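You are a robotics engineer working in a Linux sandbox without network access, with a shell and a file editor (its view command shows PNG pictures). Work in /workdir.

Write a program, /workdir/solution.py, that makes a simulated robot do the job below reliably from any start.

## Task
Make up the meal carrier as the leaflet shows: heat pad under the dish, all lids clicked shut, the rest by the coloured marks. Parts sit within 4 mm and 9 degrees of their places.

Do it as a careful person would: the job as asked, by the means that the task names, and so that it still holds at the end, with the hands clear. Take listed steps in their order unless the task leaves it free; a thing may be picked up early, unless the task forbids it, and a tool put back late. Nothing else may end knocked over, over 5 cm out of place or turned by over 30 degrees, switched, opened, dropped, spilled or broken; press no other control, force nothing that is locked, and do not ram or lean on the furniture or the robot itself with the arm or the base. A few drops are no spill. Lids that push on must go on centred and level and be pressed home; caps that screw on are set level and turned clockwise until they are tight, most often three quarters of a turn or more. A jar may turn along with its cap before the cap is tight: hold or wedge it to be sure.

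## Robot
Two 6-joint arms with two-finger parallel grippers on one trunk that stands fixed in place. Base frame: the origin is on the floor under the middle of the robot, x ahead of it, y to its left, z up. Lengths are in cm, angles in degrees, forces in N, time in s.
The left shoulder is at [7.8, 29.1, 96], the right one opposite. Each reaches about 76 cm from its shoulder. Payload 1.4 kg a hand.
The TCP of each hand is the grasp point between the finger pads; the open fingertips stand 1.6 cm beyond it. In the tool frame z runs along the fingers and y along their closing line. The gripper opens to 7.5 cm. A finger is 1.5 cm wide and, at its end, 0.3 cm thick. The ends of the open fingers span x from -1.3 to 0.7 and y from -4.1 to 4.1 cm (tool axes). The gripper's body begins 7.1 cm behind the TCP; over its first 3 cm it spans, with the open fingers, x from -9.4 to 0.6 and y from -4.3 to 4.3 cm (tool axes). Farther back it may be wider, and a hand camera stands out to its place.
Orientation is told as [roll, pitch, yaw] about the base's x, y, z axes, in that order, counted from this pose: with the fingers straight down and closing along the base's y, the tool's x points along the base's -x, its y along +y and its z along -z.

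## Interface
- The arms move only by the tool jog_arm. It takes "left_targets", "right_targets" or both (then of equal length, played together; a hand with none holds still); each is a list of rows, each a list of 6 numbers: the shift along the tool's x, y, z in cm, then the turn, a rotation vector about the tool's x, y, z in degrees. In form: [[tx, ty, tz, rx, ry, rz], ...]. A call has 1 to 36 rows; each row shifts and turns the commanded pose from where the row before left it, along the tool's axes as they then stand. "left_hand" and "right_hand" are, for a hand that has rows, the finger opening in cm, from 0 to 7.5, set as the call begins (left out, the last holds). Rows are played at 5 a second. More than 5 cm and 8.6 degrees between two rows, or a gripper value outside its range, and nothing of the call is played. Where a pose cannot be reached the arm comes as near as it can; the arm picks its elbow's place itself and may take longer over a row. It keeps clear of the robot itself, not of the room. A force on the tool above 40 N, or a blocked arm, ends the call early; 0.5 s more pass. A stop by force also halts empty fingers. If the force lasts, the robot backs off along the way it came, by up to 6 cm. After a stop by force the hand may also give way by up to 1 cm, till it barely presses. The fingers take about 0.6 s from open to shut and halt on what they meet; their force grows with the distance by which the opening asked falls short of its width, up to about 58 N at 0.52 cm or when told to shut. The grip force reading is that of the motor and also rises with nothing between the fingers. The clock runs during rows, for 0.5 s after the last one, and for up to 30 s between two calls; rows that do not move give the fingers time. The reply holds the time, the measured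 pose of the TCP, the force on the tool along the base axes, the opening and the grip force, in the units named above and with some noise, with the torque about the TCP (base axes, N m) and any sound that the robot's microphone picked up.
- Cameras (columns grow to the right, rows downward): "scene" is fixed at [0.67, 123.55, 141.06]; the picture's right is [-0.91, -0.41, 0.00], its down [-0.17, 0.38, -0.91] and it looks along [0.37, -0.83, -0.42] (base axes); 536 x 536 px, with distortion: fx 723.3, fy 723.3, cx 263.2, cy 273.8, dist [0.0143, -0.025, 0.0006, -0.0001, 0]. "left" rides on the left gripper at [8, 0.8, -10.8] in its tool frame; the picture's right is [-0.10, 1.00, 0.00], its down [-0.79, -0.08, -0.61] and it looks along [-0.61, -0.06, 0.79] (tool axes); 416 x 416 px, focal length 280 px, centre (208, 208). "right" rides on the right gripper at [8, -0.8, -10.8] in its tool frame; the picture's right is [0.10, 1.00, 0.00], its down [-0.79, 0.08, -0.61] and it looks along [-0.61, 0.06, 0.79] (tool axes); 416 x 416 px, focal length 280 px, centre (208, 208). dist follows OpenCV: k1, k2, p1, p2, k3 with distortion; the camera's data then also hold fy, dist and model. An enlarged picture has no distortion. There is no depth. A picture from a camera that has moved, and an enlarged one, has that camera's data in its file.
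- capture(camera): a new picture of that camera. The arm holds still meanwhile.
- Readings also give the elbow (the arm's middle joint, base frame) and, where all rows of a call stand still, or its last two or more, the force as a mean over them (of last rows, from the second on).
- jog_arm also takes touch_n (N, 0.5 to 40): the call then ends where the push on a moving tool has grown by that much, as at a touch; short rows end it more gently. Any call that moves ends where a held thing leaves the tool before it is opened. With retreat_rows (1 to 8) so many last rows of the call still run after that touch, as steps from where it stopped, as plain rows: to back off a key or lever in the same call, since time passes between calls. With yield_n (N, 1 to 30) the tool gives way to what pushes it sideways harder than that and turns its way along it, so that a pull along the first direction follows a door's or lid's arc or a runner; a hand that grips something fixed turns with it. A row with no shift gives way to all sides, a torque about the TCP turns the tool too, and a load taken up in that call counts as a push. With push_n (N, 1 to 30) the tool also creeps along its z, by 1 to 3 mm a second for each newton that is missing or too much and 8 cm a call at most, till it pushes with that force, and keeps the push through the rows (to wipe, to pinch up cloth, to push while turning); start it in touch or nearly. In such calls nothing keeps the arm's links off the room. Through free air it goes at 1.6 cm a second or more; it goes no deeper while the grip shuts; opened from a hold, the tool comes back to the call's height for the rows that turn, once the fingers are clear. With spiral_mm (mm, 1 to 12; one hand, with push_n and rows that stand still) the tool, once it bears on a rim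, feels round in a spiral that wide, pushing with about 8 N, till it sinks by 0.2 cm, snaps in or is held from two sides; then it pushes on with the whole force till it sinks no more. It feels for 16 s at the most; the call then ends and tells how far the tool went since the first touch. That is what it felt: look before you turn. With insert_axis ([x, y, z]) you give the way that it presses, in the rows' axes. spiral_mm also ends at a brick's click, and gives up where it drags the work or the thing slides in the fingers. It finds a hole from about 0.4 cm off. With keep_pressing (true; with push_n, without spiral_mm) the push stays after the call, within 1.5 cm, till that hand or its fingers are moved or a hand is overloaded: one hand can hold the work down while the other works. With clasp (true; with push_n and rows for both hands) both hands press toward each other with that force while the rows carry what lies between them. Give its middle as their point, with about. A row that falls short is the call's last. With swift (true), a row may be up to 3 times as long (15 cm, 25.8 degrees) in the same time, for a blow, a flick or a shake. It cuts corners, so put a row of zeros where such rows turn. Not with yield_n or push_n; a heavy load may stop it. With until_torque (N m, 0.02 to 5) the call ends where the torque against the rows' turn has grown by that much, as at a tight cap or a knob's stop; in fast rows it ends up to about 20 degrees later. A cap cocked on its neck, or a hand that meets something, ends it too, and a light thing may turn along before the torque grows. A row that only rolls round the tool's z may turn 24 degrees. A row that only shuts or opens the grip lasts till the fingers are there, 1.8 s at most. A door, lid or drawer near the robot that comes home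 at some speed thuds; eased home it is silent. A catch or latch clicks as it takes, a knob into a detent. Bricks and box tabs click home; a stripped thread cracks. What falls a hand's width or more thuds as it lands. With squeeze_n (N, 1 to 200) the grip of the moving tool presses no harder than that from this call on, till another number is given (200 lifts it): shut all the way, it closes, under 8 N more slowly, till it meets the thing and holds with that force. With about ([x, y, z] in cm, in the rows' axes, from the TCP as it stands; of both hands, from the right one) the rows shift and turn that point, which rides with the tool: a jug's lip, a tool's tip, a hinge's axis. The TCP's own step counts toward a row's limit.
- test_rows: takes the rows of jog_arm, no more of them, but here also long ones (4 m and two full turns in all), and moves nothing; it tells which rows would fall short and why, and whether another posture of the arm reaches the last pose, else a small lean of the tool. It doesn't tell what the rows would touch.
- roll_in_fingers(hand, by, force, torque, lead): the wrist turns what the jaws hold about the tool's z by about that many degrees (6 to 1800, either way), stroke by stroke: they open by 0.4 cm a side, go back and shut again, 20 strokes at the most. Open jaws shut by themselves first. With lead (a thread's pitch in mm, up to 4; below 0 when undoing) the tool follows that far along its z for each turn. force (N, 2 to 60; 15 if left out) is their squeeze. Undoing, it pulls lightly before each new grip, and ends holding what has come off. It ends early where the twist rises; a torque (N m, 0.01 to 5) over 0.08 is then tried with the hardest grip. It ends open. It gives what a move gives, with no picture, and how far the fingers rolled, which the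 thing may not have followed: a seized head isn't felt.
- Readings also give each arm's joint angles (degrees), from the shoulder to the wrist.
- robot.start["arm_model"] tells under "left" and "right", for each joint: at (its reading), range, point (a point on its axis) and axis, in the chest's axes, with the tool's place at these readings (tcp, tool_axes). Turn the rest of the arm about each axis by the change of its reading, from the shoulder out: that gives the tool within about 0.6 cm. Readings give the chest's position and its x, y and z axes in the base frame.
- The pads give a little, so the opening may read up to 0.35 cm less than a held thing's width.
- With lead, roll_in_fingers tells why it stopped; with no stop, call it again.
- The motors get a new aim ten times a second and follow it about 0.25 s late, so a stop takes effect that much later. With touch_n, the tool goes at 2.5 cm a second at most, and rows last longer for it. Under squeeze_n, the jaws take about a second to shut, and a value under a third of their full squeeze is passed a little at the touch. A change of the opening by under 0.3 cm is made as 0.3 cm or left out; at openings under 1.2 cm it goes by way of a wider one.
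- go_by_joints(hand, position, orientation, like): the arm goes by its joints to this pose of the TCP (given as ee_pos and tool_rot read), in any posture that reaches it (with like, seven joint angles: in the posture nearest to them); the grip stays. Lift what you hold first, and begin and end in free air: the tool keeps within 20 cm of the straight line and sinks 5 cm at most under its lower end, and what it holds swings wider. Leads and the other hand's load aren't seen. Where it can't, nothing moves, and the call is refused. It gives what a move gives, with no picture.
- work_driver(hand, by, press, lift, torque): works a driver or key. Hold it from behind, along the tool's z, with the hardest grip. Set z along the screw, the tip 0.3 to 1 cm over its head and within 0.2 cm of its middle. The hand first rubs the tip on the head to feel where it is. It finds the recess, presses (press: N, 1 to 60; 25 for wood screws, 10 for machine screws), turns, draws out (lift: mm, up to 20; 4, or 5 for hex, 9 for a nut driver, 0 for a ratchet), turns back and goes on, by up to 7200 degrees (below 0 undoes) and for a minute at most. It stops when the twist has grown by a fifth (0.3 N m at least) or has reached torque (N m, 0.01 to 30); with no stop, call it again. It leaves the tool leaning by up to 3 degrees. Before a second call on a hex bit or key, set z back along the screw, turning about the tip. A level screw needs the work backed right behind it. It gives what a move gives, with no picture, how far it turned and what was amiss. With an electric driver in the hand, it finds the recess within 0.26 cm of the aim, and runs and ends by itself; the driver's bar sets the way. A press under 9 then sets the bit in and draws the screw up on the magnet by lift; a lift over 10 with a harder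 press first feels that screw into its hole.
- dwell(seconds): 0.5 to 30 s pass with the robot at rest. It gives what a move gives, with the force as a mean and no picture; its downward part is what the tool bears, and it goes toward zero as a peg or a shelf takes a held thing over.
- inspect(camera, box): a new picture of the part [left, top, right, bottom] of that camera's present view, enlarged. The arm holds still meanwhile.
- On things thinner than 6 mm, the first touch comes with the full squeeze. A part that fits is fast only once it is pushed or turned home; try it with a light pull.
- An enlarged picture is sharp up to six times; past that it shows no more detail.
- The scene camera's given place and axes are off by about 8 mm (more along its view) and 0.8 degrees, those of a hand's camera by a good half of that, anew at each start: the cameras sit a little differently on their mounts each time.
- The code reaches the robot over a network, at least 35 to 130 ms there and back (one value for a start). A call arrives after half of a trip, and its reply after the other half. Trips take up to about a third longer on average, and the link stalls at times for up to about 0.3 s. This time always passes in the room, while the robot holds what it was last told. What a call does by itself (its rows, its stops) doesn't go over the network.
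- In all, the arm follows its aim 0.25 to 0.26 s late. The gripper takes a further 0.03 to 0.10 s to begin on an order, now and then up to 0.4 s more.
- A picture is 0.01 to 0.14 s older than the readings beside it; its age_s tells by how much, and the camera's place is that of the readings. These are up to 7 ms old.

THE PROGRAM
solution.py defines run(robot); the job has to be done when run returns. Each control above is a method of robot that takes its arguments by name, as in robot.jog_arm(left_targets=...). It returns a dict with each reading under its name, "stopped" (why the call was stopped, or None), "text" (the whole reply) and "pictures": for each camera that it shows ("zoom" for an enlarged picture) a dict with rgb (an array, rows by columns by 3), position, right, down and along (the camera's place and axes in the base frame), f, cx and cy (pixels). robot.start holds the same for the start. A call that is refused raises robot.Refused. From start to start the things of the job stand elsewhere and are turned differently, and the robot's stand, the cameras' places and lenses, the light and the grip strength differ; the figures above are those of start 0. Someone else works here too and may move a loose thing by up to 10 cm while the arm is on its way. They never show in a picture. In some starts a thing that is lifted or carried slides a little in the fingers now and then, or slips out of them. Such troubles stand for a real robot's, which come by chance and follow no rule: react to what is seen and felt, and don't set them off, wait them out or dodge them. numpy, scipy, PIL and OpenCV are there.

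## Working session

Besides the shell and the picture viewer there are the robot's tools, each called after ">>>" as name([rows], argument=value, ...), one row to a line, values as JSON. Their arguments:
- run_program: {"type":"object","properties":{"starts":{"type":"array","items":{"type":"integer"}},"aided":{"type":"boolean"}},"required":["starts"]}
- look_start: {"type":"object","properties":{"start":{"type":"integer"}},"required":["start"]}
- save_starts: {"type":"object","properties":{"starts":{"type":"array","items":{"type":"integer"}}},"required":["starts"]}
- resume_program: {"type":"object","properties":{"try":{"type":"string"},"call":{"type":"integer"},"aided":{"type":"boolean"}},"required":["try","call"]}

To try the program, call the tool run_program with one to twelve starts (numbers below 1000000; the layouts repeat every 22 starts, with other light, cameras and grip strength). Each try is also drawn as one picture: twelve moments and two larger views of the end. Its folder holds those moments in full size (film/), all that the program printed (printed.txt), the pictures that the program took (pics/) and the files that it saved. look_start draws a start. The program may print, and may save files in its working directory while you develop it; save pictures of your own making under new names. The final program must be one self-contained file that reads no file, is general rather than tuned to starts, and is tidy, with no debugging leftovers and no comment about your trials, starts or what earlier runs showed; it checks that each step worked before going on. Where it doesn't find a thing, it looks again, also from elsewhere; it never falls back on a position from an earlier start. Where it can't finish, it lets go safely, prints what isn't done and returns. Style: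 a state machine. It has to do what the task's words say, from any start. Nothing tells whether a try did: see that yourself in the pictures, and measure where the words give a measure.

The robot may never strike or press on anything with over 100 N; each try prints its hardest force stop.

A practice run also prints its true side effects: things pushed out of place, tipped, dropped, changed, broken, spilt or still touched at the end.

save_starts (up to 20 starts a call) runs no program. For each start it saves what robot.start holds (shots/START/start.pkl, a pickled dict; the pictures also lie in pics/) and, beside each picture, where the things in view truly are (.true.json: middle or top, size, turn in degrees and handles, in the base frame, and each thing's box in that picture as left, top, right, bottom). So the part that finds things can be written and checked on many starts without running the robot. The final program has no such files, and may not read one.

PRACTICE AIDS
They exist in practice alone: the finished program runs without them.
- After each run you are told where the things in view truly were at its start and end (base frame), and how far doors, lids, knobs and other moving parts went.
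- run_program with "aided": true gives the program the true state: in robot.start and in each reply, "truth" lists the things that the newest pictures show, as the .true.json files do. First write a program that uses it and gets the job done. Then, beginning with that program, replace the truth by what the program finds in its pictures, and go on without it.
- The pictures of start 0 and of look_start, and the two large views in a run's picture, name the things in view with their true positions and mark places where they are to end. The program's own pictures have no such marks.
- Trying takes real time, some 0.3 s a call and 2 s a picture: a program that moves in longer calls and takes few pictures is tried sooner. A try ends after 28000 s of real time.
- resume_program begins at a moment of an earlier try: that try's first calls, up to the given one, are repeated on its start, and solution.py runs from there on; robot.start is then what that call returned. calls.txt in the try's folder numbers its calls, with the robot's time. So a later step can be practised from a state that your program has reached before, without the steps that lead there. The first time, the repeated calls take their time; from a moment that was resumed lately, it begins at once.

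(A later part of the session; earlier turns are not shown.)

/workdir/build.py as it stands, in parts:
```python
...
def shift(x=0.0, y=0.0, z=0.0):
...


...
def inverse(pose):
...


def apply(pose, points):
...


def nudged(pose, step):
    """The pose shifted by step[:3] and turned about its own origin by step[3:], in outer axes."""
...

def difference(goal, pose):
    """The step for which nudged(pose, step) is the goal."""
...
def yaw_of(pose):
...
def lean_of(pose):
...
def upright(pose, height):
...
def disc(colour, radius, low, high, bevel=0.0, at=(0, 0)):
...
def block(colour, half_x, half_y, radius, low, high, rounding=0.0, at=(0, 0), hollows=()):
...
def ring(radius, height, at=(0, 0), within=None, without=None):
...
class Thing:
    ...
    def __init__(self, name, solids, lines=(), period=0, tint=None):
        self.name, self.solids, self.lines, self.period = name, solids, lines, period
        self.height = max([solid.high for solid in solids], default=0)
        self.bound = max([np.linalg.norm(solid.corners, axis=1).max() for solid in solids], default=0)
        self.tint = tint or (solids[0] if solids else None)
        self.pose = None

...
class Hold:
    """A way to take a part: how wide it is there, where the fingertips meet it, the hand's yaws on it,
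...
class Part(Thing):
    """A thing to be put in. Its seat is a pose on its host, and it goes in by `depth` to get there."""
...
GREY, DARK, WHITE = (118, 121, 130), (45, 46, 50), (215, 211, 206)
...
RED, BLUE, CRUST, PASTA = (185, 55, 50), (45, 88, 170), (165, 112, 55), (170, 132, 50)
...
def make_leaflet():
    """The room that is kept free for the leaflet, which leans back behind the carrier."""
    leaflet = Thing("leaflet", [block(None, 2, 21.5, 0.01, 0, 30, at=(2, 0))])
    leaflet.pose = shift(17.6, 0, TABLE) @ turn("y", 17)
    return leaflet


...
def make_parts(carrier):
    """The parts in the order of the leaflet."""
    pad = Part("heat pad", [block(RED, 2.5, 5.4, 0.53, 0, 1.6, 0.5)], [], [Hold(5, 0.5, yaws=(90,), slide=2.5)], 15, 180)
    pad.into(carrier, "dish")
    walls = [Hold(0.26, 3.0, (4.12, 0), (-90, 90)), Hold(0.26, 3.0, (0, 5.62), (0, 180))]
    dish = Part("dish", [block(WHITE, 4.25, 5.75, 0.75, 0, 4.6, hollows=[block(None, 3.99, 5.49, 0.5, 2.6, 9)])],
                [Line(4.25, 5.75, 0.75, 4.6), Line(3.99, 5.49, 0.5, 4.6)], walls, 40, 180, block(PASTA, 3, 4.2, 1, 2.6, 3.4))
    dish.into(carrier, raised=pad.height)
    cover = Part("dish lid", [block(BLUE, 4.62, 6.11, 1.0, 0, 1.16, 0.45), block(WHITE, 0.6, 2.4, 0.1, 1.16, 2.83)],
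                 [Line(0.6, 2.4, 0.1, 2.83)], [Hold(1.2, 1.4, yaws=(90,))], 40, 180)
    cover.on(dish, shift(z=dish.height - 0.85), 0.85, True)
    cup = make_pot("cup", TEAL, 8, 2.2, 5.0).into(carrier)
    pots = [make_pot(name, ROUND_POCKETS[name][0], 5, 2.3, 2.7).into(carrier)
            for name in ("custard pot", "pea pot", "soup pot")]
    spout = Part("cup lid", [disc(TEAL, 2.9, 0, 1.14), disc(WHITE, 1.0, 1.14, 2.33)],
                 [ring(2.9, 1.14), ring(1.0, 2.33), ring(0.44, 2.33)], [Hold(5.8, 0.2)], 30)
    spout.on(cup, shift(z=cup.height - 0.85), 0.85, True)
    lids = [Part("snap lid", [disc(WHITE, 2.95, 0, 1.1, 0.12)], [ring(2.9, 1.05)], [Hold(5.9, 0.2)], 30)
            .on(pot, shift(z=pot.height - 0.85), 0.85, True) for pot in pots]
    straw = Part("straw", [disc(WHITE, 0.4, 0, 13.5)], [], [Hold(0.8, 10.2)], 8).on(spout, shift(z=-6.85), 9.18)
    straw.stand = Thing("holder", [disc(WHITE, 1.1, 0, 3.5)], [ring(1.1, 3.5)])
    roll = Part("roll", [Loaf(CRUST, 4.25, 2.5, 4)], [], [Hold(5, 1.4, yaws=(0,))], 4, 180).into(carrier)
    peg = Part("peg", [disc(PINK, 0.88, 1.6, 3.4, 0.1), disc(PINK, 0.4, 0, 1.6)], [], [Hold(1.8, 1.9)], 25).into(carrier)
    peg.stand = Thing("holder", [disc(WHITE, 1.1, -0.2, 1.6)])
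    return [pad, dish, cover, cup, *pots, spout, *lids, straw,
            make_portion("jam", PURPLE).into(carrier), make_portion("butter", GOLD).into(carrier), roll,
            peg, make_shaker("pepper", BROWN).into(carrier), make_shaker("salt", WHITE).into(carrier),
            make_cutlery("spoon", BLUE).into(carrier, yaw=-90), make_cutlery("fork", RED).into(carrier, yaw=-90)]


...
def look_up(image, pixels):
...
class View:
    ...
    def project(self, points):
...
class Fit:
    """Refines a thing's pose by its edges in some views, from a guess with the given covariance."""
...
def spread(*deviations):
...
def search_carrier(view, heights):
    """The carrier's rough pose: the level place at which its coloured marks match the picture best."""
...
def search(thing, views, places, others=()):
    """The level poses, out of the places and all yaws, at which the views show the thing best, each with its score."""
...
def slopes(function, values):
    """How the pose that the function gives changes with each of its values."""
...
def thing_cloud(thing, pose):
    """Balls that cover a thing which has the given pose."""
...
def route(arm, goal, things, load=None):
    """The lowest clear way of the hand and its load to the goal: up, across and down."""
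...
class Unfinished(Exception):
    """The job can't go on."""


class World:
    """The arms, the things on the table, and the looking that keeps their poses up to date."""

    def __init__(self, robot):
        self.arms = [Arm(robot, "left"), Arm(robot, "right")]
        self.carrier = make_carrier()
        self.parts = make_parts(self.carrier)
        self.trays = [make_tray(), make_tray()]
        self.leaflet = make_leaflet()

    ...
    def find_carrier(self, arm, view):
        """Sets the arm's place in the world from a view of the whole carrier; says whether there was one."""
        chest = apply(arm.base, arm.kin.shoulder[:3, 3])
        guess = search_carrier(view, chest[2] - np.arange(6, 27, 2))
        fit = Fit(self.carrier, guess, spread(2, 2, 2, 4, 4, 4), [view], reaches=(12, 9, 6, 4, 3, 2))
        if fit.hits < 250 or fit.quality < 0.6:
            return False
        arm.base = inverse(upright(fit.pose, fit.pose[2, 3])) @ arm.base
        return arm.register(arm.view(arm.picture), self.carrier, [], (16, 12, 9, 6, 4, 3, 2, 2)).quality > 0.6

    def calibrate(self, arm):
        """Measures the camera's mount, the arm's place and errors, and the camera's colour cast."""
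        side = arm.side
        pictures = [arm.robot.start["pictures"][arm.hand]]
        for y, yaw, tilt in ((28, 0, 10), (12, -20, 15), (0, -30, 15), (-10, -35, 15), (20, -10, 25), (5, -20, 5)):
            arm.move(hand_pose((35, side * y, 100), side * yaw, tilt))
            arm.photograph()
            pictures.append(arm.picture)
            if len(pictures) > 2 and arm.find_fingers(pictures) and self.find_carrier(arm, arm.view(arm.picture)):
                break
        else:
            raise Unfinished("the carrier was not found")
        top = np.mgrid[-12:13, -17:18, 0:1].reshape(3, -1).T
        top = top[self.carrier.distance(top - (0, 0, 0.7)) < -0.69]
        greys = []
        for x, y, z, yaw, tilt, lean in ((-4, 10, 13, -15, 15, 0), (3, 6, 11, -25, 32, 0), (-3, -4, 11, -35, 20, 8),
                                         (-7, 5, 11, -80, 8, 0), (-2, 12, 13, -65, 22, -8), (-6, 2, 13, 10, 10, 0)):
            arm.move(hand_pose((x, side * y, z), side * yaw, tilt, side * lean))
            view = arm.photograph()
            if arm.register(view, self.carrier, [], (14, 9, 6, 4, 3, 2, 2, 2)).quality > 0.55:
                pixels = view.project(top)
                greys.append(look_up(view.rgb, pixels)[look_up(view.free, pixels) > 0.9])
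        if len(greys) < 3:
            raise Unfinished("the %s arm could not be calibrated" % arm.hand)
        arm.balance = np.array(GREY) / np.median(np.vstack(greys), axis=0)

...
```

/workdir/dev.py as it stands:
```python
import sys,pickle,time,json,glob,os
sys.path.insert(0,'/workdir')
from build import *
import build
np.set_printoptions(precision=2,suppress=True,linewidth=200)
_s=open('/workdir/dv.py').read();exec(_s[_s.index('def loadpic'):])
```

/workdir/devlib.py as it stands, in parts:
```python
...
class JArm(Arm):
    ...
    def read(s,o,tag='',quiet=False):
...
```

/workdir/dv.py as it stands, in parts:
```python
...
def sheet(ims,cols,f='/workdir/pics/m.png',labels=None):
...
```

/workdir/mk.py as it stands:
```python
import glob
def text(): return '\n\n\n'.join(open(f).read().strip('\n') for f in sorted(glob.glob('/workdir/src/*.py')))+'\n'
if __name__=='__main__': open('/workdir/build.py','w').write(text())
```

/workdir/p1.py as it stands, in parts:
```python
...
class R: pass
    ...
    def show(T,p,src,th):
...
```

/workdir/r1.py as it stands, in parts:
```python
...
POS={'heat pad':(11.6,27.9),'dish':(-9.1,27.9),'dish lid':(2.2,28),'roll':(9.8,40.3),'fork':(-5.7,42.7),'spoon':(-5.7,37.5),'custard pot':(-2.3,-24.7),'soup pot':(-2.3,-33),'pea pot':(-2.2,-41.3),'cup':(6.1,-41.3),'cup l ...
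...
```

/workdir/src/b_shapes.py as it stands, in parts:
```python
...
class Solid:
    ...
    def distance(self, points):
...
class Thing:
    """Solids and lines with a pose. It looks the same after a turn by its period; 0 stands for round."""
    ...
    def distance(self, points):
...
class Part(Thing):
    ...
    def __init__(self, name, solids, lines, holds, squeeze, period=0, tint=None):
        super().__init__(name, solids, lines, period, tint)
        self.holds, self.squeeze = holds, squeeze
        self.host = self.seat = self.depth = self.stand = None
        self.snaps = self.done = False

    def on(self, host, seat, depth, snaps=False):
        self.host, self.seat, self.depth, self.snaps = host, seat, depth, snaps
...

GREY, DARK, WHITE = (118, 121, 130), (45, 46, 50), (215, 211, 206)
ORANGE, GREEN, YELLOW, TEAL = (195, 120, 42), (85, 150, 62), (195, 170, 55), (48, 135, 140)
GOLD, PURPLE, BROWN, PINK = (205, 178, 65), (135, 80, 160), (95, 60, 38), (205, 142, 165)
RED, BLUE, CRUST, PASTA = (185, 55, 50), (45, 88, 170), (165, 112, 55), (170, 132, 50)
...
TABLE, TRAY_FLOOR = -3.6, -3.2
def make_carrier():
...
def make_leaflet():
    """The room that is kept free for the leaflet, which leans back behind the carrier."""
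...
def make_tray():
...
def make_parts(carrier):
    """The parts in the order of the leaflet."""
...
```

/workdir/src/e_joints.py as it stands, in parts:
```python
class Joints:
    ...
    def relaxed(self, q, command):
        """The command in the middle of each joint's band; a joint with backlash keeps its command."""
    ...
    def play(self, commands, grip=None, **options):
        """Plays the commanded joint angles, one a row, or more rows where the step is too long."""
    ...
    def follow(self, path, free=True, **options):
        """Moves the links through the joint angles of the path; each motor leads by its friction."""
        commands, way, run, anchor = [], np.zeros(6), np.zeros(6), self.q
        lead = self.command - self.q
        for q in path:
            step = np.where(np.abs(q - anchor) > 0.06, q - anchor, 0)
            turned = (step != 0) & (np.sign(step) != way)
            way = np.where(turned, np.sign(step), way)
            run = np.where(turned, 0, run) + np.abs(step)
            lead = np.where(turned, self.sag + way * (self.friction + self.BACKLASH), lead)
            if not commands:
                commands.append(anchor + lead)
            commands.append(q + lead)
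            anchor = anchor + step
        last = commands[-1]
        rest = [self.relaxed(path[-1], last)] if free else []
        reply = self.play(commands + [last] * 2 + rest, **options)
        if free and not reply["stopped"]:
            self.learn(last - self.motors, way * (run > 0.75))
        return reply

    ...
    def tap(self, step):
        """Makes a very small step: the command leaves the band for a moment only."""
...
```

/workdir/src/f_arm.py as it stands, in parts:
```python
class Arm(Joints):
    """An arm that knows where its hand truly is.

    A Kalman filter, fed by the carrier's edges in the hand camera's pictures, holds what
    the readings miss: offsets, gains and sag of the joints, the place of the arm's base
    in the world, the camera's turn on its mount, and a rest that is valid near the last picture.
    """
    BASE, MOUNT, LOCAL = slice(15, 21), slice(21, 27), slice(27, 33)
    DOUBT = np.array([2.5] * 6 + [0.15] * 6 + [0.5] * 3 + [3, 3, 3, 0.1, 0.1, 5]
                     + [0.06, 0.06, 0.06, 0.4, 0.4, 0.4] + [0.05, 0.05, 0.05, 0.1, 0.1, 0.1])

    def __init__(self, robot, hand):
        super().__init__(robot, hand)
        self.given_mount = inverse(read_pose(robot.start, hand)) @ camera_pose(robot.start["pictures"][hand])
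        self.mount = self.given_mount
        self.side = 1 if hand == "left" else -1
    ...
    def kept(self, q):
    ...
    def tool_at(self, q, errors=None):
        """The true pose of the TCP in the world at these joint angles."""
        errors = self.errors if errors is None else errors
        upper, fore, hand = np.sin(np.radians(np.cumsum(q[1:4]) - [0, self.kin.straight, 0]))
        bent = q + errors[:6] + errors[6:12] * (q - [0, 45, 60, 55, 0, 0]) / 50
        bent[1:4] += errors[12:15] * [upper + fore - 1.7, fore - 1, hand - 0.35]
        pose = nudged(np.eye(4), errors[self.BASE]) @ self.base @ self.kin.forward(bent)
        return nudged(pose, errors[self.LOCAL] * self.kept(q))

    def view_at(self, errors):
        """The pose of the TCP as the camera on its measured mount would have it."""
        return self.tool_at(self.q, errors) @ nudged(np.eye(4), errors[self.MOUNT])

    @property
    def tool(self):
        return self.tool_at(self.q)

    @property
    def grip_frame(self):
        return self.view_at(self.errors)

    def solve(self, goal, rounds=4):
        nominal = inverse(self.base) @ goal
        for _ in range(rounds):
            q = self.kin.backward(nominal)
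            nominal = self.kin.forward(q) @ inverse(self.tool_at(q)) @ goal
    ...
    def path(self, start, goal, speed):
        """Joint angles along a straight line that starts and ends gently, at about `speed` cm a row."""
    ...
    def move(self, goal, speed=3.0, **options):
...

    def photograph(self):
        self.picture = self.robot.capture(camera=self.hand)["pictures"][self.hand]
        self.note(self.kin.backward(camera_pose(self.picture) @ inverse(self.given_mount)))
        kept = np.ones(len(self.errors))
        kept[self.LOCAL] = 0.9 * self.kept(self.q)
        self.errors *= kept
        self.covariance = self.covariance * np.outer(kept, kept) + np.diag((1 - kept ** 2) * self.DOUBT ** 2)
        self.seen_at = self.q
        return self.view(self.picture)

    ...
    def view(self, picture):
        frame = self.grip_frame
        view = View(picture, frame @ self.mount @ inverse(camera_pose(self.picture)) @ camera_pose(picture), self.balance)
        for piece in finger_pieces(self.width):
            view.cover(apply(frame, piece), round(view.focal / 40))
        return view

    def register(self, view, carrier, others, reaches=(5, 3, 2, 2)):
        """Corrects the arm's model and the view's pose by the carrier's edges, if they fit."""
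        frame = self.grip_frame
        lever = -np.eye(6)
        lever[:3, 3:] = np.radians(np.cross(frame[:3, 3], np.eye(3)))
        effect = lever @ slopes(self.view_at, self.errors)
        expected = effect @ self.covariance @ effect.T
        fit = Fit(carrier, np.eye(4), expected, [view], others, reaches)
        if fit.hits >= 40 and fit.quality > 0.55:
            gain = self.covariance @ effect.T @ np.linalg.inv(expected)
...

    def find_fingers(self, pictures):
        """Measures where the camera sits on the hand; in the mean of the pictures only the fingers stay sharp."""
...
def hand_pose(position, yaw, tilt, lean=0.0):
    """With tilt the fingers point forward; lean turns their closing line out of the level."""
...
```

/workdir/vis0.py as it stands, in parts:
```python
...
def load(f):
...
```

```bash
cd /workdir; python3 - <<'E'
import re
def sub(f,a,b,n=1):
    s=open(f).read();assert a in s,(f,a);open(f,'w').write(s.replace(a,b) if n==0 else s.replace(a,b,n))
f='src/b_shapes.py'
sub(f,'(215, 211, 206)','(215, 208, 199)');sub(f,'(195, 120, 42), (85, 150, 62)','(195, 125, 42), (105, 150, 60)');sub(f,'(48, 135, 140)','(56, 135, 140)');sub(f,'(135, 80, 160)','(132, 85, 155)');sub(f,'(205, 142, 165)','(205, 146, 157)')
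sub(f,'''        self.snaps = self.done = False
''','''        self.snaps = self.done = False
        self.tries = 0
''')
f='src/f_arm.py'
sub(f,'''        return nudged(pose, errors[self.LOCAL] * self.kept(q))

    def view_at(self, errors):
        """The pose of the TCP as the camera on its measured mount would have it."""
        return self.tool_at(self.q, errors) @ nudged(np.eye(4), errors[self.MOUNT])
''','''        return nudged(pose, errors[self.LOCAL] * self.kept(q)) @ nudged(np.eye(4), errors[self.HAND])
''')
sub(f,'''    @property
    def grip_frame(self):
        return self.view_at(self.errors)

''','')
sub(f,'BASE, MOUNT, LOCAL','BASE, HAND, LOCAL');sub(f,"the camera's turn on its mount","that of the fingers on the wrist")
sub(f,'self.grip_frame','self.tool',0);sub(f,'slopes(self.view_at, self.errors)','slopes(lambda errors: self.tool_at(self.q, errors), self.errors)')
sub(f,'''    def photograph(self):''','''    def rise(self, height, **options):
        return self.move(shift(z=height) @ self.tool, 1.2, **options)

    def small_step(self, carried, goal, turning):
        """The step of the joints that brings a carried frame to the goal, by those that are easiest to control."""
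        weight = np.array([1, 1, 0.5, 0.012, 0.012, 0.001 + 0.017 * turning])
        reluctance = np.array([3, 0.01, 0.06, 0.01, 0.01, 0.005])
        a = slopes(lambda q: self.tool_at(q) @ carried, self.q) * weight[:, None]
        miss = difference(goal, self.tool @ carried) * weight
        return np.linalg.solve(a.T @ a + np.diag(reluctance ** 2), a.T @ miss)

    def settle(self, carried, goal, tolerance, turning=0.0):
        """Brings a carried frame to the goal as closely as asked; `turning` is the length on which its yaw tells."""
        for _ in range(14):
            miss = difference(goal, self.tool @ carried)
            off = max(math.hypot(*miss[:2]), abs(math.radians(miss[5])) * turning)
            if off < tolerance and abs(miss[2]) < 0.18:
                break
            if max(off, abs(miss[2]) / 2) > 0.45 or math.hypot(*miss[3:5]) > 2.5:
                self.move(goal @ inverse(carried), 1.0)
            else:
                self.tap(self.small_step(carried, goal, turning))

    def photograph(self):''')
f='src/e_joints.py'
sub(f,'''        rest = [self.relaxed(path[-1], last)] if free else []
        reply = self.play(commands + [last] * 2 + rest, **options)''','''        reply = self.play(commands + [last] * 2 + [self.relaxed(path[-1], last)], **options)''')
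E
cat > src/h_world.py <<'E'

# ---------------------------------------------------------------- what is where

class Unfinished(Exception):
    """The job can't go on."""


LEVEL = spread(0.6, 0.6, 0.05, 0.2, 0.2, 8)


def grid(x, y, half_x, half_y, step=0.3):
    return np.mgrid[x - half_x:x + half_x:step, y - half_y:y + half_y:step, 0:1].reshape(3, -1).T


class World:
    """The arms, the things on the table, and the looking that keeps their poses up to date."""

    def __init__(self, robot):
        self.arms = [Arm(robot, "left"), Arm(robot, "right")]
        self.carrier = make_carrier()
        self.parts = make_parts(self.carrier)
        self.trays = [make_tray(), make_tray()]
        self.leaflet = make_leaflet()

    def things(self, *but):
        stands = [part.stand for part in self.parts if part.stand]
        return [thing for thing in [self.carrier, self.leaflet] + self.trays + stands + self.parts
                if thing.pose is not None and thing not in but]

    def find_carrier(self, arm, view):
        """Sets the arm's place in the world from a view of the whole carrier; says whether there was one."""
        chest = apply(arm.base, arm.kin.shoulder[:3, 3])
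        guess = search_carrier(view, chest[2] - np.arange(6, 27, 2))
        fit = Fit(self.carrier, guess, spread(2, 2, 2, 4, 4, 4), [view], reaches=(12, 9, 6, 4, 3, 2))
        if fit.hits < 250 or fit.quality < 0.6:
            return False
        arm.base = inverse(upright(fit.pose, fit.pose[2, 3])) @ arm.base
        return arm.register(arm.view(arm.picture), self.carrier, [], (16, 12, 9, 6, 4, 3, 2, 2)).quality > 0.6

    def calibrate(self, arm):
        """Measures the camera's mount, the arm's place and errors, and the camera's colour cast."""
        side = arm.side
        pictures = [arm.robot.start["pictures"][arm.hand]]
        for y, yaw, tilt in ((28, 0, 10), (12, -20, 15), (0, -30, 15), (-10, -35, 15), (20, -10, 25), (5, -20, 5)):
            arm.move(hand_pose((35, side * y, 100), side * yaw, tilt))
            arm.photograph()
            pictures.append(arm.picture)
            if len(pictures) > 2 and arm.find_fingers(pictures) and self.find_carrier(arm, arm.view(arm.picture)):
                break
        else:
            raise Unfinished("the carrier was not found")
        top = grid(0, 0, 12, 17, 1)
        top = top[self.carrier.distance(top - (0, 0, 0.7)) < -0.69]
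        greys = []
        for x, y, z, yaw, tilt, lean in ((-4, 10, 13, -15, 15, 0), (3, 6, 11, -25, 32, 0), (-3, -4, 11, -35, 20, 8),
                                         (-7, 5, 11, -80, 8, 0), (-2, 12, 13, -65, 22, -8), (-6, 2, 13, 10, 10, 0)):
            arm.move(hand_pose((x, side * y, z), side * yaw, tilt, side * lean))
            view = arm.photograph()
            if arm.register(view, self.carrier, [], (14, 9, 6, 4, 3, 2, 2, 2)).quality > 0.55:
                pixels = view.project(top)
                greys.append(look_up(view.rgb, pixels)[look_up(view.free, pixels) > 0.9])
        if len(greys) < 3:
            raise Unfinished("the %s arm could not be calibrated" % arm.hand)
        arm.balance = np.array(GREY) / np.median(np.vstack(greys), axis=0)

    def look(self, arm, reaches=(8, 6, 4, 3, 2, 2)):
        view = arm.photograph()
        view.fit = arm.register(view, self.carrier, self.things(), reaches)
        return view

    def survey_views(self, arm):
        views = []
        for x, y, z, yaw, tilt in ((-10, 30, 16, 0, 3), (0, 29, 15, 10, 20), (3, 38, 15, 0, 22), (-3, 36, 15, -45, 15)):
            arm.move(hand_pose((x, arm.side * y, z), arm.side * yaw, tilt))
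            views.append(self.look(arm))
        return views

    def park(self, arm):
        arm.follow(route(arm, hand_pose((-16, arm.side * 42, 19), 0, 10), self.things()))

    def on_floor(self, places):
        """The places, each at the height of what a thing would stand on there."""
        places = np.c_[places[:, :2], np.full(len(places), TABLE)]
        for floor, height in [(tray, TRAY_FLOOR) for tray in self.trays] + [(self.carrier, 0)]:
            if floor.pose is not None:
                local, body = np.abs(apply(inverse(floor.pose), places)), floor.solids[0]
                places[(local[:, 0] < body.half_x) & (local[:, 1] < body.half_y), 2] = height
        return places

    def is_free(self, thing, pose):
        """Whether no known part is in the way of the thing at this pose."""
        balls = thing_cloud(thing, pose)
        balls = np.vstack([balls, (balls + balls.mean(axis=0)) / 2])
        others = [other for other in self.things(self.carrier, self.leaflet, *self.trays) if other.pose is not pose]
        return all(other.distance(balls[:, :3]).min() > -0.35 for other in others)

    def claim(self, thing, views, places):
        """The pose at which the views show the thing best, with its merit; that is 0 where they don't show it."""
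        others, claims = self.things(), [(0, None)]
        found = search(thing, views, places, others)
        for score, guess in [item for item in found[:12] if item[0] > found[0][0] / 2 and self.is_free(thing, item[1])][:4]:
            corners = apply(guess, thing.solids[0].corners)
            showing = [view for view in views if look_up(view.free, view.project(corners)).mean() > 0.15]
            pose = Fit(thing, guess, LEVEL, showing, others, (5, 3, 3)).pose
            fits = [Fit(thing, pose, spread(0.2, 0.2, 0.1, 0.3, 0.3, 2), [view], others, (4, 2)) for view in showing]
            quality = sum(fit.hits for fit in fits) / max(sum(fit.count for fit in fits), 40)
            if quality > 0.5:
                claims.append((score * quality, pose))
        return max(claims, key=lambda claim: claim[0])

    def claim_part(self, part, views, places):
        """The claim of a part, which stands in its holder as long as that has not been found elsewhere."""
        if part.stand and part.stand.pose is None:
            both = Thing(part.name, part.solids + part.stand.solids, part.stand.lines)
            return self.claim(both, views, places - (0, 0, part.stand.solids[0].low))
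        return self.claim(part, views, places)

    def recognise(self, views, places):
        """Gives the parts that have no pose the best that the views offer, the surest part first."""
        claims = {part: self.claim_part(part, views, places) for part in self.parts if part.pose is None}
        while claims:
            part = max(claims, key=lambda part: claims[part][0])
            merit, pose = claims.pop(part)
            if merit > 0.04 and self.is_free(part, pose):
                part.pose = pose
                if part.stand and part.stand.pose is None:
                    part.stand.pose = pose.copy()
            elif merit > 0.04:
                claims[part] = self.claim_part(part, views, places)

    def survey(self, arm, views):
        """Finds the tray on the arm's side and the parts on it."""
        tray = self.trays[self.arms.index(arm)]
        tray.pose = None
        tray.pose = self.claim(tray, views, grid(0, arm.side * 34, 7, 6, 0.4) + (0, 0, TABLE))[1]
        self.recognise(views, self.on_floor(grid(0, arm.side * 35, 17, 16)))
E
python3 mk.py; cat > r3.py <<'E'
from dev import *
exec(open('r1.py').read().split('LEVEL')[0])
for s in sys.argv[1:]:
    W,V=pickle.load(open(f'runs/012_start{s}/sv.pkl','rb'));print('start',s);t0=time.time()
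    W.parts=make_parts(W.carrier);old=World.claim;L=[]
    def claim(self,th,*a):
        r=old(self,th,*a);L.append(f'{th.name}:{r[0]:.2f}');return r
    World.claim=claim
    for A in W.arms: W.survey(A,V[A.hand]);print(' '.join(l for l in L if not l.endswith('0.00')));L.clear()
    World.claim=old
    print(round(time.time()-t0),[(p.name,None if p.pose is None else p.pose[:2,3].round(1).tolist()) for p in W.parts if p.pose is None or p.name not in POS or np.linalg.norm(p.pose[:2,3]-POS[p.name])>(2 if s=='0' else .6)])
E
python3 r3.py 0 1 5 8 10 13
```

```text
start 0
tray:0.41 heat pad:0.63 dish:0.41 dish lid:0.40 snap lid:0.11 snap lid:0.11 snap lid:0.11 roll:0.52 spoon:0.41 fork:0.40
tray:0.31 cup:0.43 custard pot:0.27 pea pot:0.24 soup pot:0.34 cup lid:0.48 snap lid:0.37 snap lid:0.37 straw:0.05 jam:0.29 butter:0.42 peg:0.12 pepper:0.20 salt:0.14 snap lid:0.31
18 [('snap lid', [14.0, 19.6]), ('snap lid', [-10.7, -24.7]), ('snap lid', [-10.8, -33.0])]
start 1
tray:0.45 heat pad:0.65 dish:0.44 dish lid:0.34 roll:0.54 spoon:0.44 fork:0.41
tray:0.32 cup:0.46 custard pot:0.37 pea pot:0.30 soup pot:0.43 cup lid:0.46 snap lid:0.37 snap lid:0.37 snap lid:0.37 straw:0.06 jam:0.30 butter:0.37 peg:0.12 pepper:0.24 salt:0.13 snap lid:0.32 snap lid:0.32 snap lid:0.30
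17 [('snap lid', [-10.7, -24.7]), ('snap lid', [-10.7, -33.0]), ('snap lid', [-10.7, -41.4])]
start 5
tray:0.47 heat pad:0.67 dish:0.47 dish lid:0.35 roll:0.57 spoon:0.42 fork:0.41
tray:0.30 cup:0.43 custard pot:0.33 pea pot:0.16 soup pot:0.38 cup lid:0.46 snap lid:0.38 snap lid:0.38 snap lid:0.38 straw:0.04 jam:0.28 butter:0.44 peg:0.12 pepper:0.21 salt:0.12 snap lid:0.36 snap lid:0.36 snap lid:0.26
18 [('snap lid', [-10.7, -24.7]), ('snap lid', [-10.7, -33.0]), ('snap lid', [-10.7, -41.4])]
start 8
tray:0.43 heat pad:0.62 dish:0.24 dish lid:0.33 roll:0.53 spoon:0.44 fork:0.39
tray:0.28 cup:0.43 custard pot:0.22 pea pot:0.26 soup pot:0.33 cup lid:0.41 snap lid:0.28 snap lid:0.28 snap lid:0.28 jam:0.28 butter:0.31 peg:0.09 pepper:0.20 salt:0.15 snap lid:0.25 snap lid:0.25 snap lid:0.21 custard pot:0.20
18 [('snap lid', [-10.7, -24.7]), ('snap lid', [-10.7, -33.0]), ('snap lid', [-10.7, -41.4]), ('straw', None)]
start 10
tray:0.44 heat pad:0.65 dish:0.43 dish lid:0.37 roll:0.56 spoon:0.44
tray:0.28 cup:0.42 custard pot:0.26 pea pot:0.25 soup pot:0.33 cup lid:0.45 snap lid:0.33 snap lid:0.33 snap lid:0.33 straw:0.05 jam:0.28 butter:0.36 peg:0.09 pepper:0.22 salt:0.12 snap lid:0.29 snap lid:0.29 snap lid:0.25
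19 [('snap lid', [-10.7, -24.7]), ('snap lid', [-10.7, -33.0]), ('snap lid', [-10.7, -41.4]), ('fork', None)]
start 13
tray:0.48 heat pad:0.66 dish:0.42 dish lid:0.37 roll:0.57 salt:0.06 spoon:0.44 fork:0.41
tray:0.31 cup:0.43 custard pot:0.26 pea pot:0.21 soup pot:0.30 cup lid:0.47 snap lid:0.38 snap lid:0.38 snap lid:0.38 straw:0.05 jam:0.26 butter:0.39 peg:0.10 pepper:0.18 snap lid:0.34 snap lid:0.34 snap lid:0.27
17 [('snap lid', [-10.7, -24.7]), ('snap lid', [-10.7, -33.0]), ('snap lid', [-10.8, -41.3]), ('salt', [12.4, 19.1])]
```

```bash
cd /workdir; cat > r4.py <<'E'
from dev import *
ims=[]
for s in (1,8,10):
    W,V=pickle.load(open(f'runs/012_start{s}/sv.pkl','rb'));W.parts=make_parts(W.carrier);P={p.name:p for p in W.parts}
    for v in V['right'][1:]:
        c=v.project(np.array([13.3,-42,3.5]));ims.append(cv2.resize(cv2.getRectSubPix(v.rgb.clip(0,255).astype(np.uint8),(130,130),tuple(map(float,c))),(390,390),interpolation=cv2.INTER_CUBIC))
    ims.append(cv2.resize(V['left'][0].rgb.clip(0,255).astype(np.uint8),(390,390)))
    if s==10:
        r=search(P['fork'],V['left'],grid(0,35,17,16)+(0,0,-3.2),[]);print([(round(a,2),b[:2,3].round(1),round(yaw_of(b))) for a,b in r[:30]])
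sheet(ims,4)
E
python3 r4.py
```

```text
[(np.float64(0.42), array([12.1, 25.3]), -84), (np.float64(0.42), array([12.1, 25. ]), -89), (np.float64(0.42), array([12.1, 31.3]), 87), (np.float64(0.4), array([12.1, 30.7]), 92), (np.float64(0.39), array([-5.6, 43. ]), 2), (np.float64(0.39), array([-5.6, 42.7]), -3), (np.float64(0.38), array([12.1, 25.3]), -94), (np.float64(0.38), array([12.4, 25.3]), -79), (np.float64(0.38), array([12.4, 31.3]), 82), (np.float64(0.35), array([-5.6, 43.3]), 7), (np.float64(0.33), array([-5.6, 42.7]), -9), (np.float64(0.33), array([12.1, 30.1]), 77), (np.float64(0.33), array([12.4, 25.6]), -74), (np.float64(0.33), array([12.1, 30.4]), 97), (np.float64(0.31), array([12.1, 25.3]), -99), (np.float64(0.3), array([12.4, 29.8]), 72), (np.float64(0.28), array([-5.6, 42.7]), -14), (np.float64(0.28), array([12.1, 30.4]), 102), (np.float64(0.27), array([13. , 25.9]), -69), (np.float64(0.26), array([13. , 29.5]), 67), (np.float64(0.25), array([-7.4, 43. ]), 2), (np.float64(0.25), array([12.1, 25.3]), -104), (np.float64(0.24), array([-6.2, 43.6]), 12), (np.float64(0.24), array([-7.4, 42.7]), -3), (np.float64(0.24), array([-7.1, 43.3]), 7), (np.float64(0.23), array([13.3, 29.5]), 62), (np.float64(0.23), array([-7.4, 43. ]), -9), (np.float64(0.22), array([13.3, 25.9]), -64), (np.float64(0.22), array([-7.7, 43.3]), 12), (np.float64(0.21), array([12.1, 30.1]), 108)]
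```

View /workdir/pics/m.png

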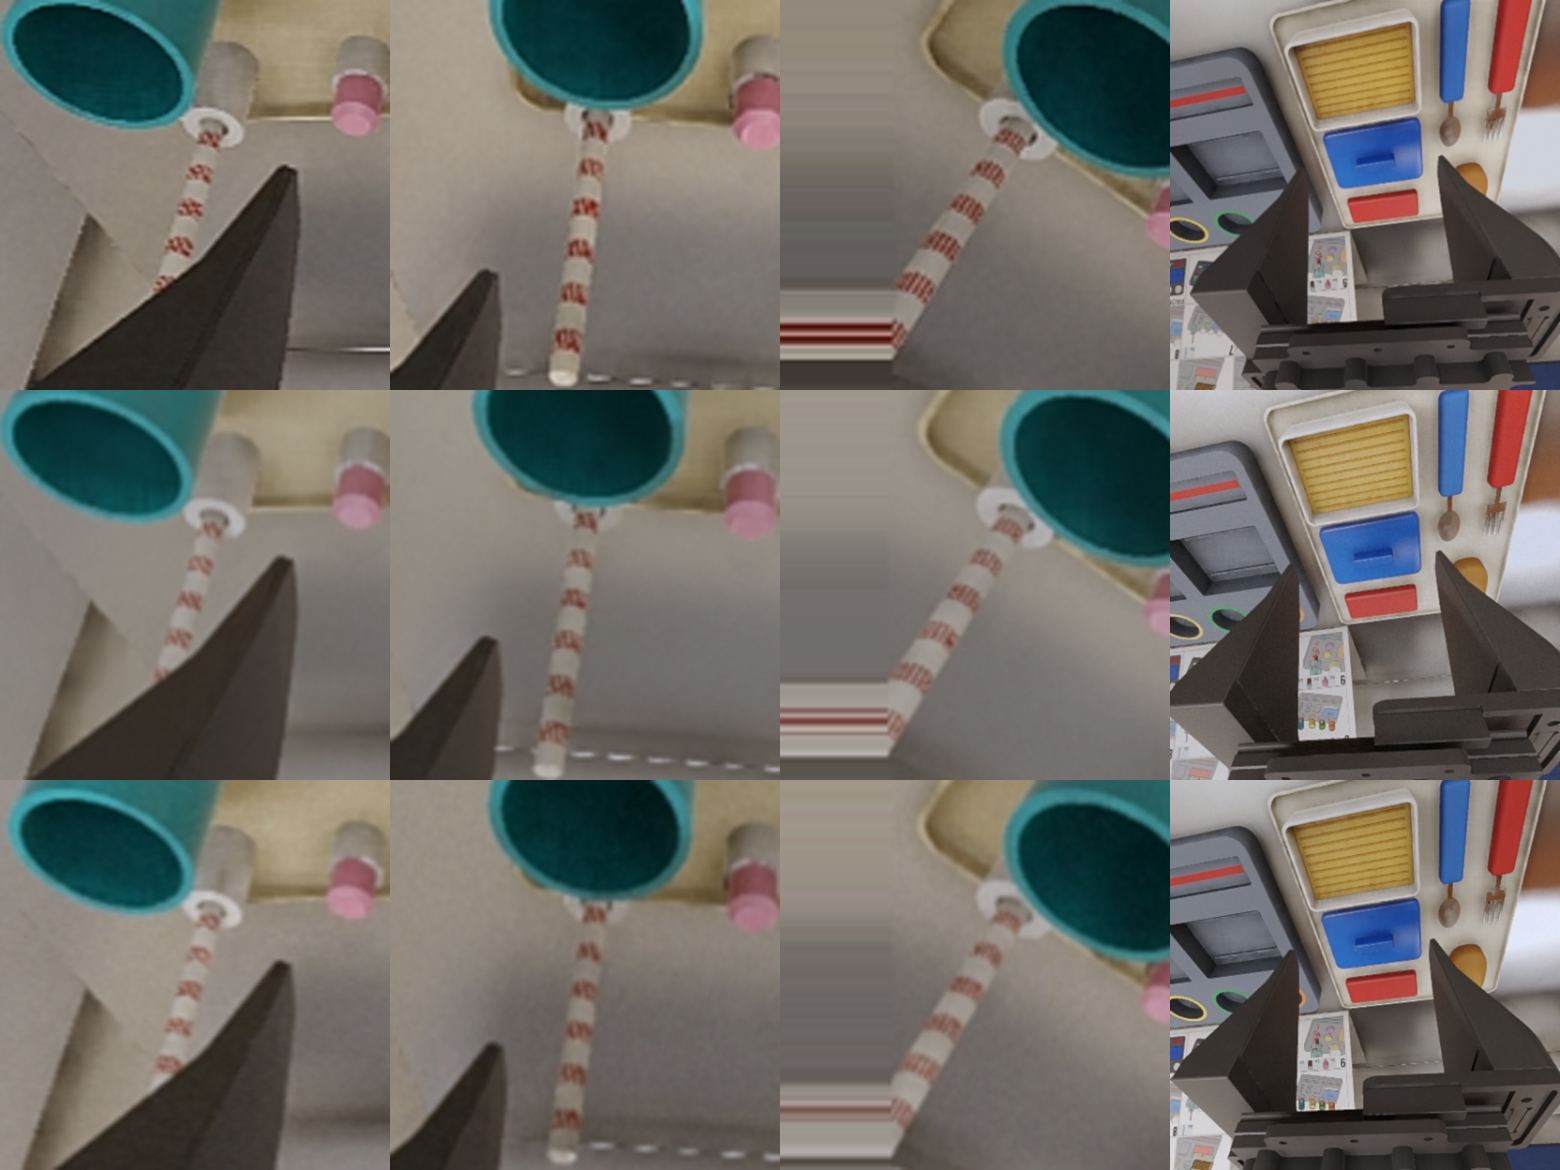

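```bash
cd /workdir; cat > r5.py <<'E'
from dev import *
for s in (1,0,8):
    W,V=pickle.load(open(f'runs/012_start{s}/sv.pkl','rb'));W.parts=make_parts(W.carrier);P={p.name:p for p in W.parts};p=P['straw']
    th=Thing('s',p.solids+p.stand.solids,p.stand.lines);cup=P['cup'];cup.pose=shift(5.85,-41.3,-3.2)
    f=Fit(th,shift(13.3,-42,-3.2),spread(.5,.5,.02,1,1,1),V['right'][1:],[cup],(4,3,2,2));print(f.pose[:3,3],lean_of(f.pose),f.quality)
    z=np.arange(2.5,14.5,.1)
    for v in V['right'][2:3]:
        eye=v.pose[:3,3]-f.pose[:3,3];e=np.r_[eye[:2]/np.linalg.norm(eye[:2]),0]
        px=v.project(apply(f.pose,np.c_[0*z,0*z,z])+.4*e);c=look_up(v.chroma,px)
        print(' '.join(f'{a:.1f}:{int(b*100)}' for a,b in zip(z,c[:,0])))
        col=look_up(v.rgb,px);print(col[c[:,0]>np.percentile(c[:,0],85)].mean(0),col[(c[:,0]<.06)&(z>4)].mean(0))
E
python3 r5.py; grep -h -A8 '"drinking straw"' shots/1/pics/000_*.true.json | head -20 | tr -d '\n ' | head -c 600
```

```text
[ 13.25 -42.    -3.2 ] 0.36697739427768483 0.7992424242424242
2.5:-97 2.6:-99 2.7:-100 2.8:-101 2.9:-82 3.0:-64 3.1:-48 3.2:-41 3.3:-30 3.4:-18 3.5:-6 3.6:0 3.7:4 3.8:7 3.9:10 4.0:16 4.1:20 4.2:24 4.3:26 4.4:25 4.5:21 4.6:15 4.7:9 4.8:6 4.9:4 5.0:4 5.1:4 5.2:4 5.3:4 5.4:6 5.5:10 5.6:16 5.7:21 5.8:24 5.9:24 6.0:24 6.1:22 6.2:16 6.3:10 6.4:6 6.5:4 6.6:3 6.7:3 6.8:3 6.9:4 7.0:6 7.1:9 7.2:16 7.3:26 7.4:33 7.5:36 7.6:34 7.7:28 7.8:20 7.9:11 8.0:6 8.1:4 8.2:4 8.3:4 8.4:4 8.5:4 8.6:5 8.7:9 8.8:16 8.9:23 9.0:27 9.1:29 9.2:30 9.3:26 9.4:18 9.5:9 9.6:5 9.7:3 9.8:3 9.9:2 10.0:2 10.1:3 10.2:4 10.3:8 10.4:14 10.5:20 10.6:24 10.7:26 10.8:28 10.9:27 11.0:19 11.1:10 11.2:5 11.3:3 11.4:3 11.5:3 11.6:3 11.7:4 11.8:5 11.9:9 12.0:16 12.1:24 12.2:27 12.3:29 12.4:31 12.5:31 12.6:23 12.7:13 12.8:7 12.9:5 13.0:4 13.1:4 13.2:5 13.3:4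 13.4:3 13.5:2 13.6:2 13.7:2 13.8:3 13.9:4 14.0:4 14.1:4 14.2:4 14.3:4 14.4:3
[108.04  57.39  45.2 ] [157.96 148.81 135.93]
[ 13.22 -42.02  -3.2 ] 0.34154451366243893 0.8015267175572519
2.5:-85 2.6:-86 2.7:-90 2.8:-89 2.9:-82 3.0:-67 3.1:-54 3.2:-43 3.3:-33 3.4:-22 3.5:-11 3.6:-4 3.7:1 3.8:4 3.9:6 4.0:9 4.1:13 4.2:16 4.3:18 4.4:18 4.5:17 4.6:14 4.7:11 4.8:7 4.9:5 5.0:4 5.1:4 5.2:3 5.3:4 5.4:4 5.5:6 5.6:8 5.7:12 5.8:15 5.9:17 6.0:18 6.1:17 6.2:14 6.3:10 6.4:7 6.5:4 6.6:3 6.7:3 6.8:3 6.9:3 7.0:4 7.1:6 7.2:9 7.3:14 7.4:19 7.5:22 7.6:23 7.7:21 7.8:16 7.9:11 8.0:7 8.1:4 8.2:3 8.3:3 8.4:3 8.5:3 8.6:4 8.7:6 8.8:9 8.9:13 9.0:17 9.1:19 9.2:21 9.3:20 9.4:16 9.5:11 9.6:7 9.7:5 9.8:4 9.9:4 10.0:4 10.1:4 10.2:5 10.3:6 10.4:10 10.5:14 10.6:17 10.7:19 10.8:20 10.9:20 11.0:16 11.1:10 11.2:6 11.3:4 11.4:4 11.5:4 11.6:3 11.7:4 11.8:4 11.9:6 12.0:9 12.1:13 12.2:18 12.3:21 12.4:21 12.5:18 12.6:13 12.7:8 12.8:5 12.9:4 13.0:3 13.1:3 13.2:3 13.3:3 13.4:3 13.5:3 13.6:3 13.7:3 13.8:3 13.9:3 14.0:4 14.1:4 14.2:4 14.3:3 14.4:3
[115.89  82.59  71.85] [133.75 126.09 116.99]
[ 13.36 -42.02  -3.19] 1.0193088533548549 0.5961538461538461
2.5:-89 2.6:-90 2.7:-89 2.8:-89 2.9:-90 3.0:-89 3.1:-84 3.2:-69 3.3:-57 3.4:-46 3.5:-38 3.6:-27 3.7:-17 3.8:-7 3.9:0 4.0:4 4.1:8 4.2:12 4.3:16 4.4:19 4.5:19 4.6:17 4.7:13 4.8:9 4.9:6 5.0:4 5.1:3 5.2:3 5.3:3 5.4:3 5.5:4 5.6:5 5.7:8 5.8:10 5.9:13 6.0:15 6.1:16 6.2:15 6.3:12 6.4:8 6.5:4 6.6:3 6.7:2 6.8:2 6.9:2 7.0:2 7.1:4 7.2:6 7.3:9 7.4:12 7.5:16 7.6:19 7.7:22 7.8:23 7.9:18 8.0:12 8.1:6 8.2:3 8.3:2 8.4:2 8.5:2 8.6:2 8.7:3 8.8:4 8.9:7 9.0:11 9.1:14 9.2:17 9.3:20 9.4:19 9.5:15 9.6:9 9.7:5 9.8:3 9.9:2 10.0:2 10.1:2 10.2:2 10.3:2 10.4:3 10.5:7 10.6:11 10.7:17 10.8:21 10.9:21 11.0:19 11.1:14 11.2:9 11.3:5 11.4:3 11.5:3 11.6:3 11.7:3 11.8:3 11.9:4 12.0:6 12.1:12 12.2:18 12.3:20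 12.4:18 12.5:16 12.6:15 12.7:12 12.8:8 12.9:5 13.0:3 13.1:3 13.2:3 13.3:3 13.4:2 13.5:2 13.6:1 13.7:1 13.8:1 13.9:2 14.0:2 14.1:2 14.2:2 14.3:2 14.4:1
[112.55  78.53  67.14] [144.43 137.81 129.03]
{"time_s":0.0,"things":[{"name":"mealcarrier","centre":[48.2,16.0,77.8],"size":[36.0,26.0,3.6],"yaw":-91.0,"tilt":0,"foot_top_z":[76.0,79.6],"box":[0,139,281,293]},{"name":"heatpad","centre":[60.3,43.7,77.2],"size":[10.8,5.0,1.6],"yaw":-91.0,"tilt":0,"foot_top_z":[76.4,78.0],"box":[284,267,301,291]},{"name":"dinnerdish","centre":[39.6,44.1,78.7],"size":[11.5,8.5,4.6],"yaw":-91.0,"tilt":0,"foot_top_z":[76.4,81.0],"box":[306,141,416,218]},{"name":"fingerroll","centre":[58.7,56.1,78.4],"size":[5.0,8.5,4.0],"yaw":-91.0,"tilt":0,"foot_top_z":[76.4,80.4],"box":[400,255,416,274]},{"name":"easygripfor
```

```bash
cd /workdir; cat > ed.py <<'E'
def sub(f,a,b,n=1):
    f=f if '/' in f or f.endswith('.py') else __import__('glob').glob(f'/workdir/src/{f}_*.py')[0]
    s=open(f).read();assert a in s,(f,a);open(f,'w').write(s.replace(a,b) if n==0 else s.replace(a,b,n))
def between(f,a,b,new):
    f=__import__('glob').glob(f'/workdir/src/{f}_*.py')[0]
    s=open(f).read();i=s.index(a);j=s.index(b,i+len(a)) if b else len(s);open(f,'w').write(s[:i]+new+s[j:])
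E
python3 - <<'E'
from ed import *
sub('b','''    straw = Part("straw", [disc(WHITE, 0.4, 0, 13.5)], [], [Hold(0.8, 10.2)], 8).on(spout, shift(z=-6.85), 9.18)
''','''    bands = [ring(0.4, 1.6 * number + height, (0, 0), *colours) for number in range(8)
             for height, colours in ((0.75, (RED, WHITE)), (1.45, (WHITE, RED)))]
    straw = Part("straw", [disc(WHITE, 0.4, 0, 13.5)], bands, [Hold(0.8, 10.2)], 8, tint=disc(None, 0.4, 0, 13.5))
    straw.on(spout, shift(z=-6.85), 9.18)
''')
sub('b','block(None, 2, 21.5, 0.01, 0, 30','block(WHITE, 2, 21.5, 0.01, 0, 30')
between('h','    def claim(self, thing',None,'''    def claim(self, thing, views, places):
        """The pose at which the views show the thing best, with its merit; that is 0 where they don't show it."""
        others, claims, tried = self.things(), [(0, None)], []
        found = search(thing, views, places, others)
        for score, guess in found:
            if score < found[0][0] / 2 or len(tried) == 4:
                break
            if any(np.linalg.norm(guess[:3, 3] - place) < 1.5 for place in tried) or not self.is_free(thing, guess):
                continue
            tried.append(guess[:3, 3])
            corners = apply(guess, thing.solids[0].corners)
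            showing = [view for view in views if look_up(view.free, view.project(corners)).mean() > 0.15]
            pose = Fit(thing, guess, LEVEL, showing, others, (5, 3, 3)).pose
            fits = [Fit(thing, pose, spread(0.2, 0.2, 0.1, 0.3, 0.3, 2), [view], others, (4, 2)) for view in showing]
            quality = sum(fit.hits for fit in fits) / max(sum(fit.count for fit in fits), 40)
            if quality > 0.55 and score * quality > 0.04:
                claims.append((score * quality, pose))
        return max(claims, key=lambda claim: claim[0])

    def claim_part(self, part, sightings):
        """A part's best claim; it stands in its holder as long as that has not been found elsewhere."""
        thing, foot = part, 0
        if part.stand and part.stand.pose is None:
            thing = Thing(part.name, part.solids + part.stand.solids, part.lines + part.stand.lines, tint=part.tint)
            foot = part.stand.solids[0].low
        return max((self.claim(thing, views, places - (0, 0, foot)) for views, places in sightings), key=lambda claim: claim[0])

    def recognise(self, sightings):
        """Finds the parts that have no pose, the surest first. A sighting is some views and the places they show."""
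        while True:
            claims = {part: self.claim_part(part, sightings) for part in self.parts if part.pose is None}
            if not any(merit for merit, _ in claims.values()):
                return
            for part, (merit, pose) in sorted(claims.items(), key=lambda item: -item[1][0]):
                if merit and self.is_free(part, pose):
                    part.pose = pose
                    if part.stand and part.stand.pose is None:
                        part.stand.pose = pose.copy()

    def survey(self, arm, views):
        """Finds the tray on the arm's side, and gives the sighting of it."""
        tray = self.trays[self.arms.index(arm)]
        tray.pose = None
        tray.pose = self.claim(tray, views, grid(0, arm.side * 34, 7, 6, 0.4) + (0, 0, TABLE))[1]
        return views, self.on_floor(grid(0, arm.side * 35, 17, 16))
''')
sub('b','self.name, self.solids, self.lines, self.period = name, solids, lines, period','self.name, self.solids, self.lines, self.period = name, solids, list(lines), period')
sub('r3.py',"    for A in W.arms: W.survey(A,V[A.hand]);print","    W.leaflet=make_leaflet();W.recognise([W.survey(A,V[A.hand]) for A in W.arms]);print")
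E
python3 mk.py; python3 r3.py 0 1 5 8 10 13
```

```text
start 0
tray:0.41 tray:0.31 heat pad:0.63 dish:0.41 dish lid:0.40 cup:0.43 custard pot:0.27 pea pot:0.24 soup pot:0.34 cup lid:0.48 snap lid:0.37 snap lid:0.37 snap lid:0.37 straw:0.12 jam:0.29 butter:0.42 roll:0.52 peg:0.12 pepper:0.20 salt:0.14 spoon:0.41 fork:0.40 snap lid:0.31 snap lid:0.31 snap lid:0.25
21 [('snap lid', [-10.7, -24.7]), ('snap lid', [-10.8, -33.0]), ('snap lid', [-10.8, -41.3])]
start 1
tray:0.45 tray:0.32 heat pad:0.65 dish:0.44 dish lid:0.34 cup:0.46 custard pot:0.37 pea pot:0.30 soup pot:0.43 cup lid:0.46 snap lid:0.37 snap lid:0.37 snap lid:0.37 straw:0.14 jam:0.30 butter:0.37 roll:0.54 peg:0.12 pepper:0.24 salt:0.13 spoon:0.44 fork:0.41 snap lid:0.32 snap lid:0.32 snap lid:0.30
20 [('snap lid', [-10.7, -24.7]), ('snap lid', [-10.7, -33.0]), ('snap lid', [-10.7, -41.4])]
start 5
tray:0.47 tray:0.30 heat pad:0.67 dish:0.47 dish lid:0.35 cup:0.43 custard pot:0.33 pea pot:0.16 soup pot:0.38 cup lid:0.46 snap lid:0.38 snap lid:0.38 snap lid:0.38 straw:0.12 jam:0.28 butter:0.44 roll:0.57 peg:0.12 pepper:0.21 salt:0.12 spoon:0.42 fork:0.41 snap lid:0.36 snap lid:0.36 snap lid:0.26
20 [('snap lid', [-10.7, -24.7]), ('snap lid', [-10.7, -33.0]), ('snap lid', [-10.7, -41.4])]
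start 8
tray:0.39 tray:0.28 heat pad:0.62 dish:0.24 dish lid:0.33 cup:0.43 custard pot:0.22 pea pot:0.26 soup pot:0.33 cup lid:0.41 snap lid:0.28 snap lid:0.28 snap lid:0.28 straw:0.08 jam:0.28 butter:0.31 roll:0.53 peg:0.09 pepper:0.20 salt:0.15 spoon:0.44 fork:0.39 custard pot:0.20 snap lid:0.25 snap lid:0.25 snap lid:0.21
20 [('snap lid', [-10.7, -24.7]), ('snap lid', [-10.7, -33.0]), ('snap lid', [-10.7, -41.4])]
start 10
tray:0.44 tray:0.28 heat pad:0.65 dish:0.43 dish lid:0.37 cup:0.42 custard pot:0.26 pea pot:0.25 soup pot:0.33 cup lid:0.45 snap lid:0.33 snap lid:0.33 snap lid:0.33 straw:0.12 jam:0.28 butter:0.36 roll:0.56 peg:0.09 pepper:0.22 salt:0.12 spoon:0.44 fork:0.39 snap lid:0.29 snap lid:0.29 snap lid:0.25
22 [('snap lid', [-10.7, -24.7]), ('snap lid', [-10.7, -33.0]), ('snap lid', [-10.7, -41.4])]
start 13
tray:0.48 tray:0.31 heat pad:0.66 dish:0.42 dish lid:0.37 cup:0.43 custard pot:0.26 pea pot:0.21 soup pot:0.30 cup lid:0.47 snap lid:0.38 snap lid:0.38 snap lid:0.38 straw:0.12 jam:0.26 butter:0.39 roll:0.57 peg:0.10 pepper:0.18 salt:0.11 spoon:0.44 fork:0.41 snap lid:0.34 snap lid:0.34 snap lid:0.27
22 [('snap lid', [-10.7, -24.7]), ('snap lid', [-10.7, -33.0]), ('snap lid', [-10.8, -41.3])]
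```

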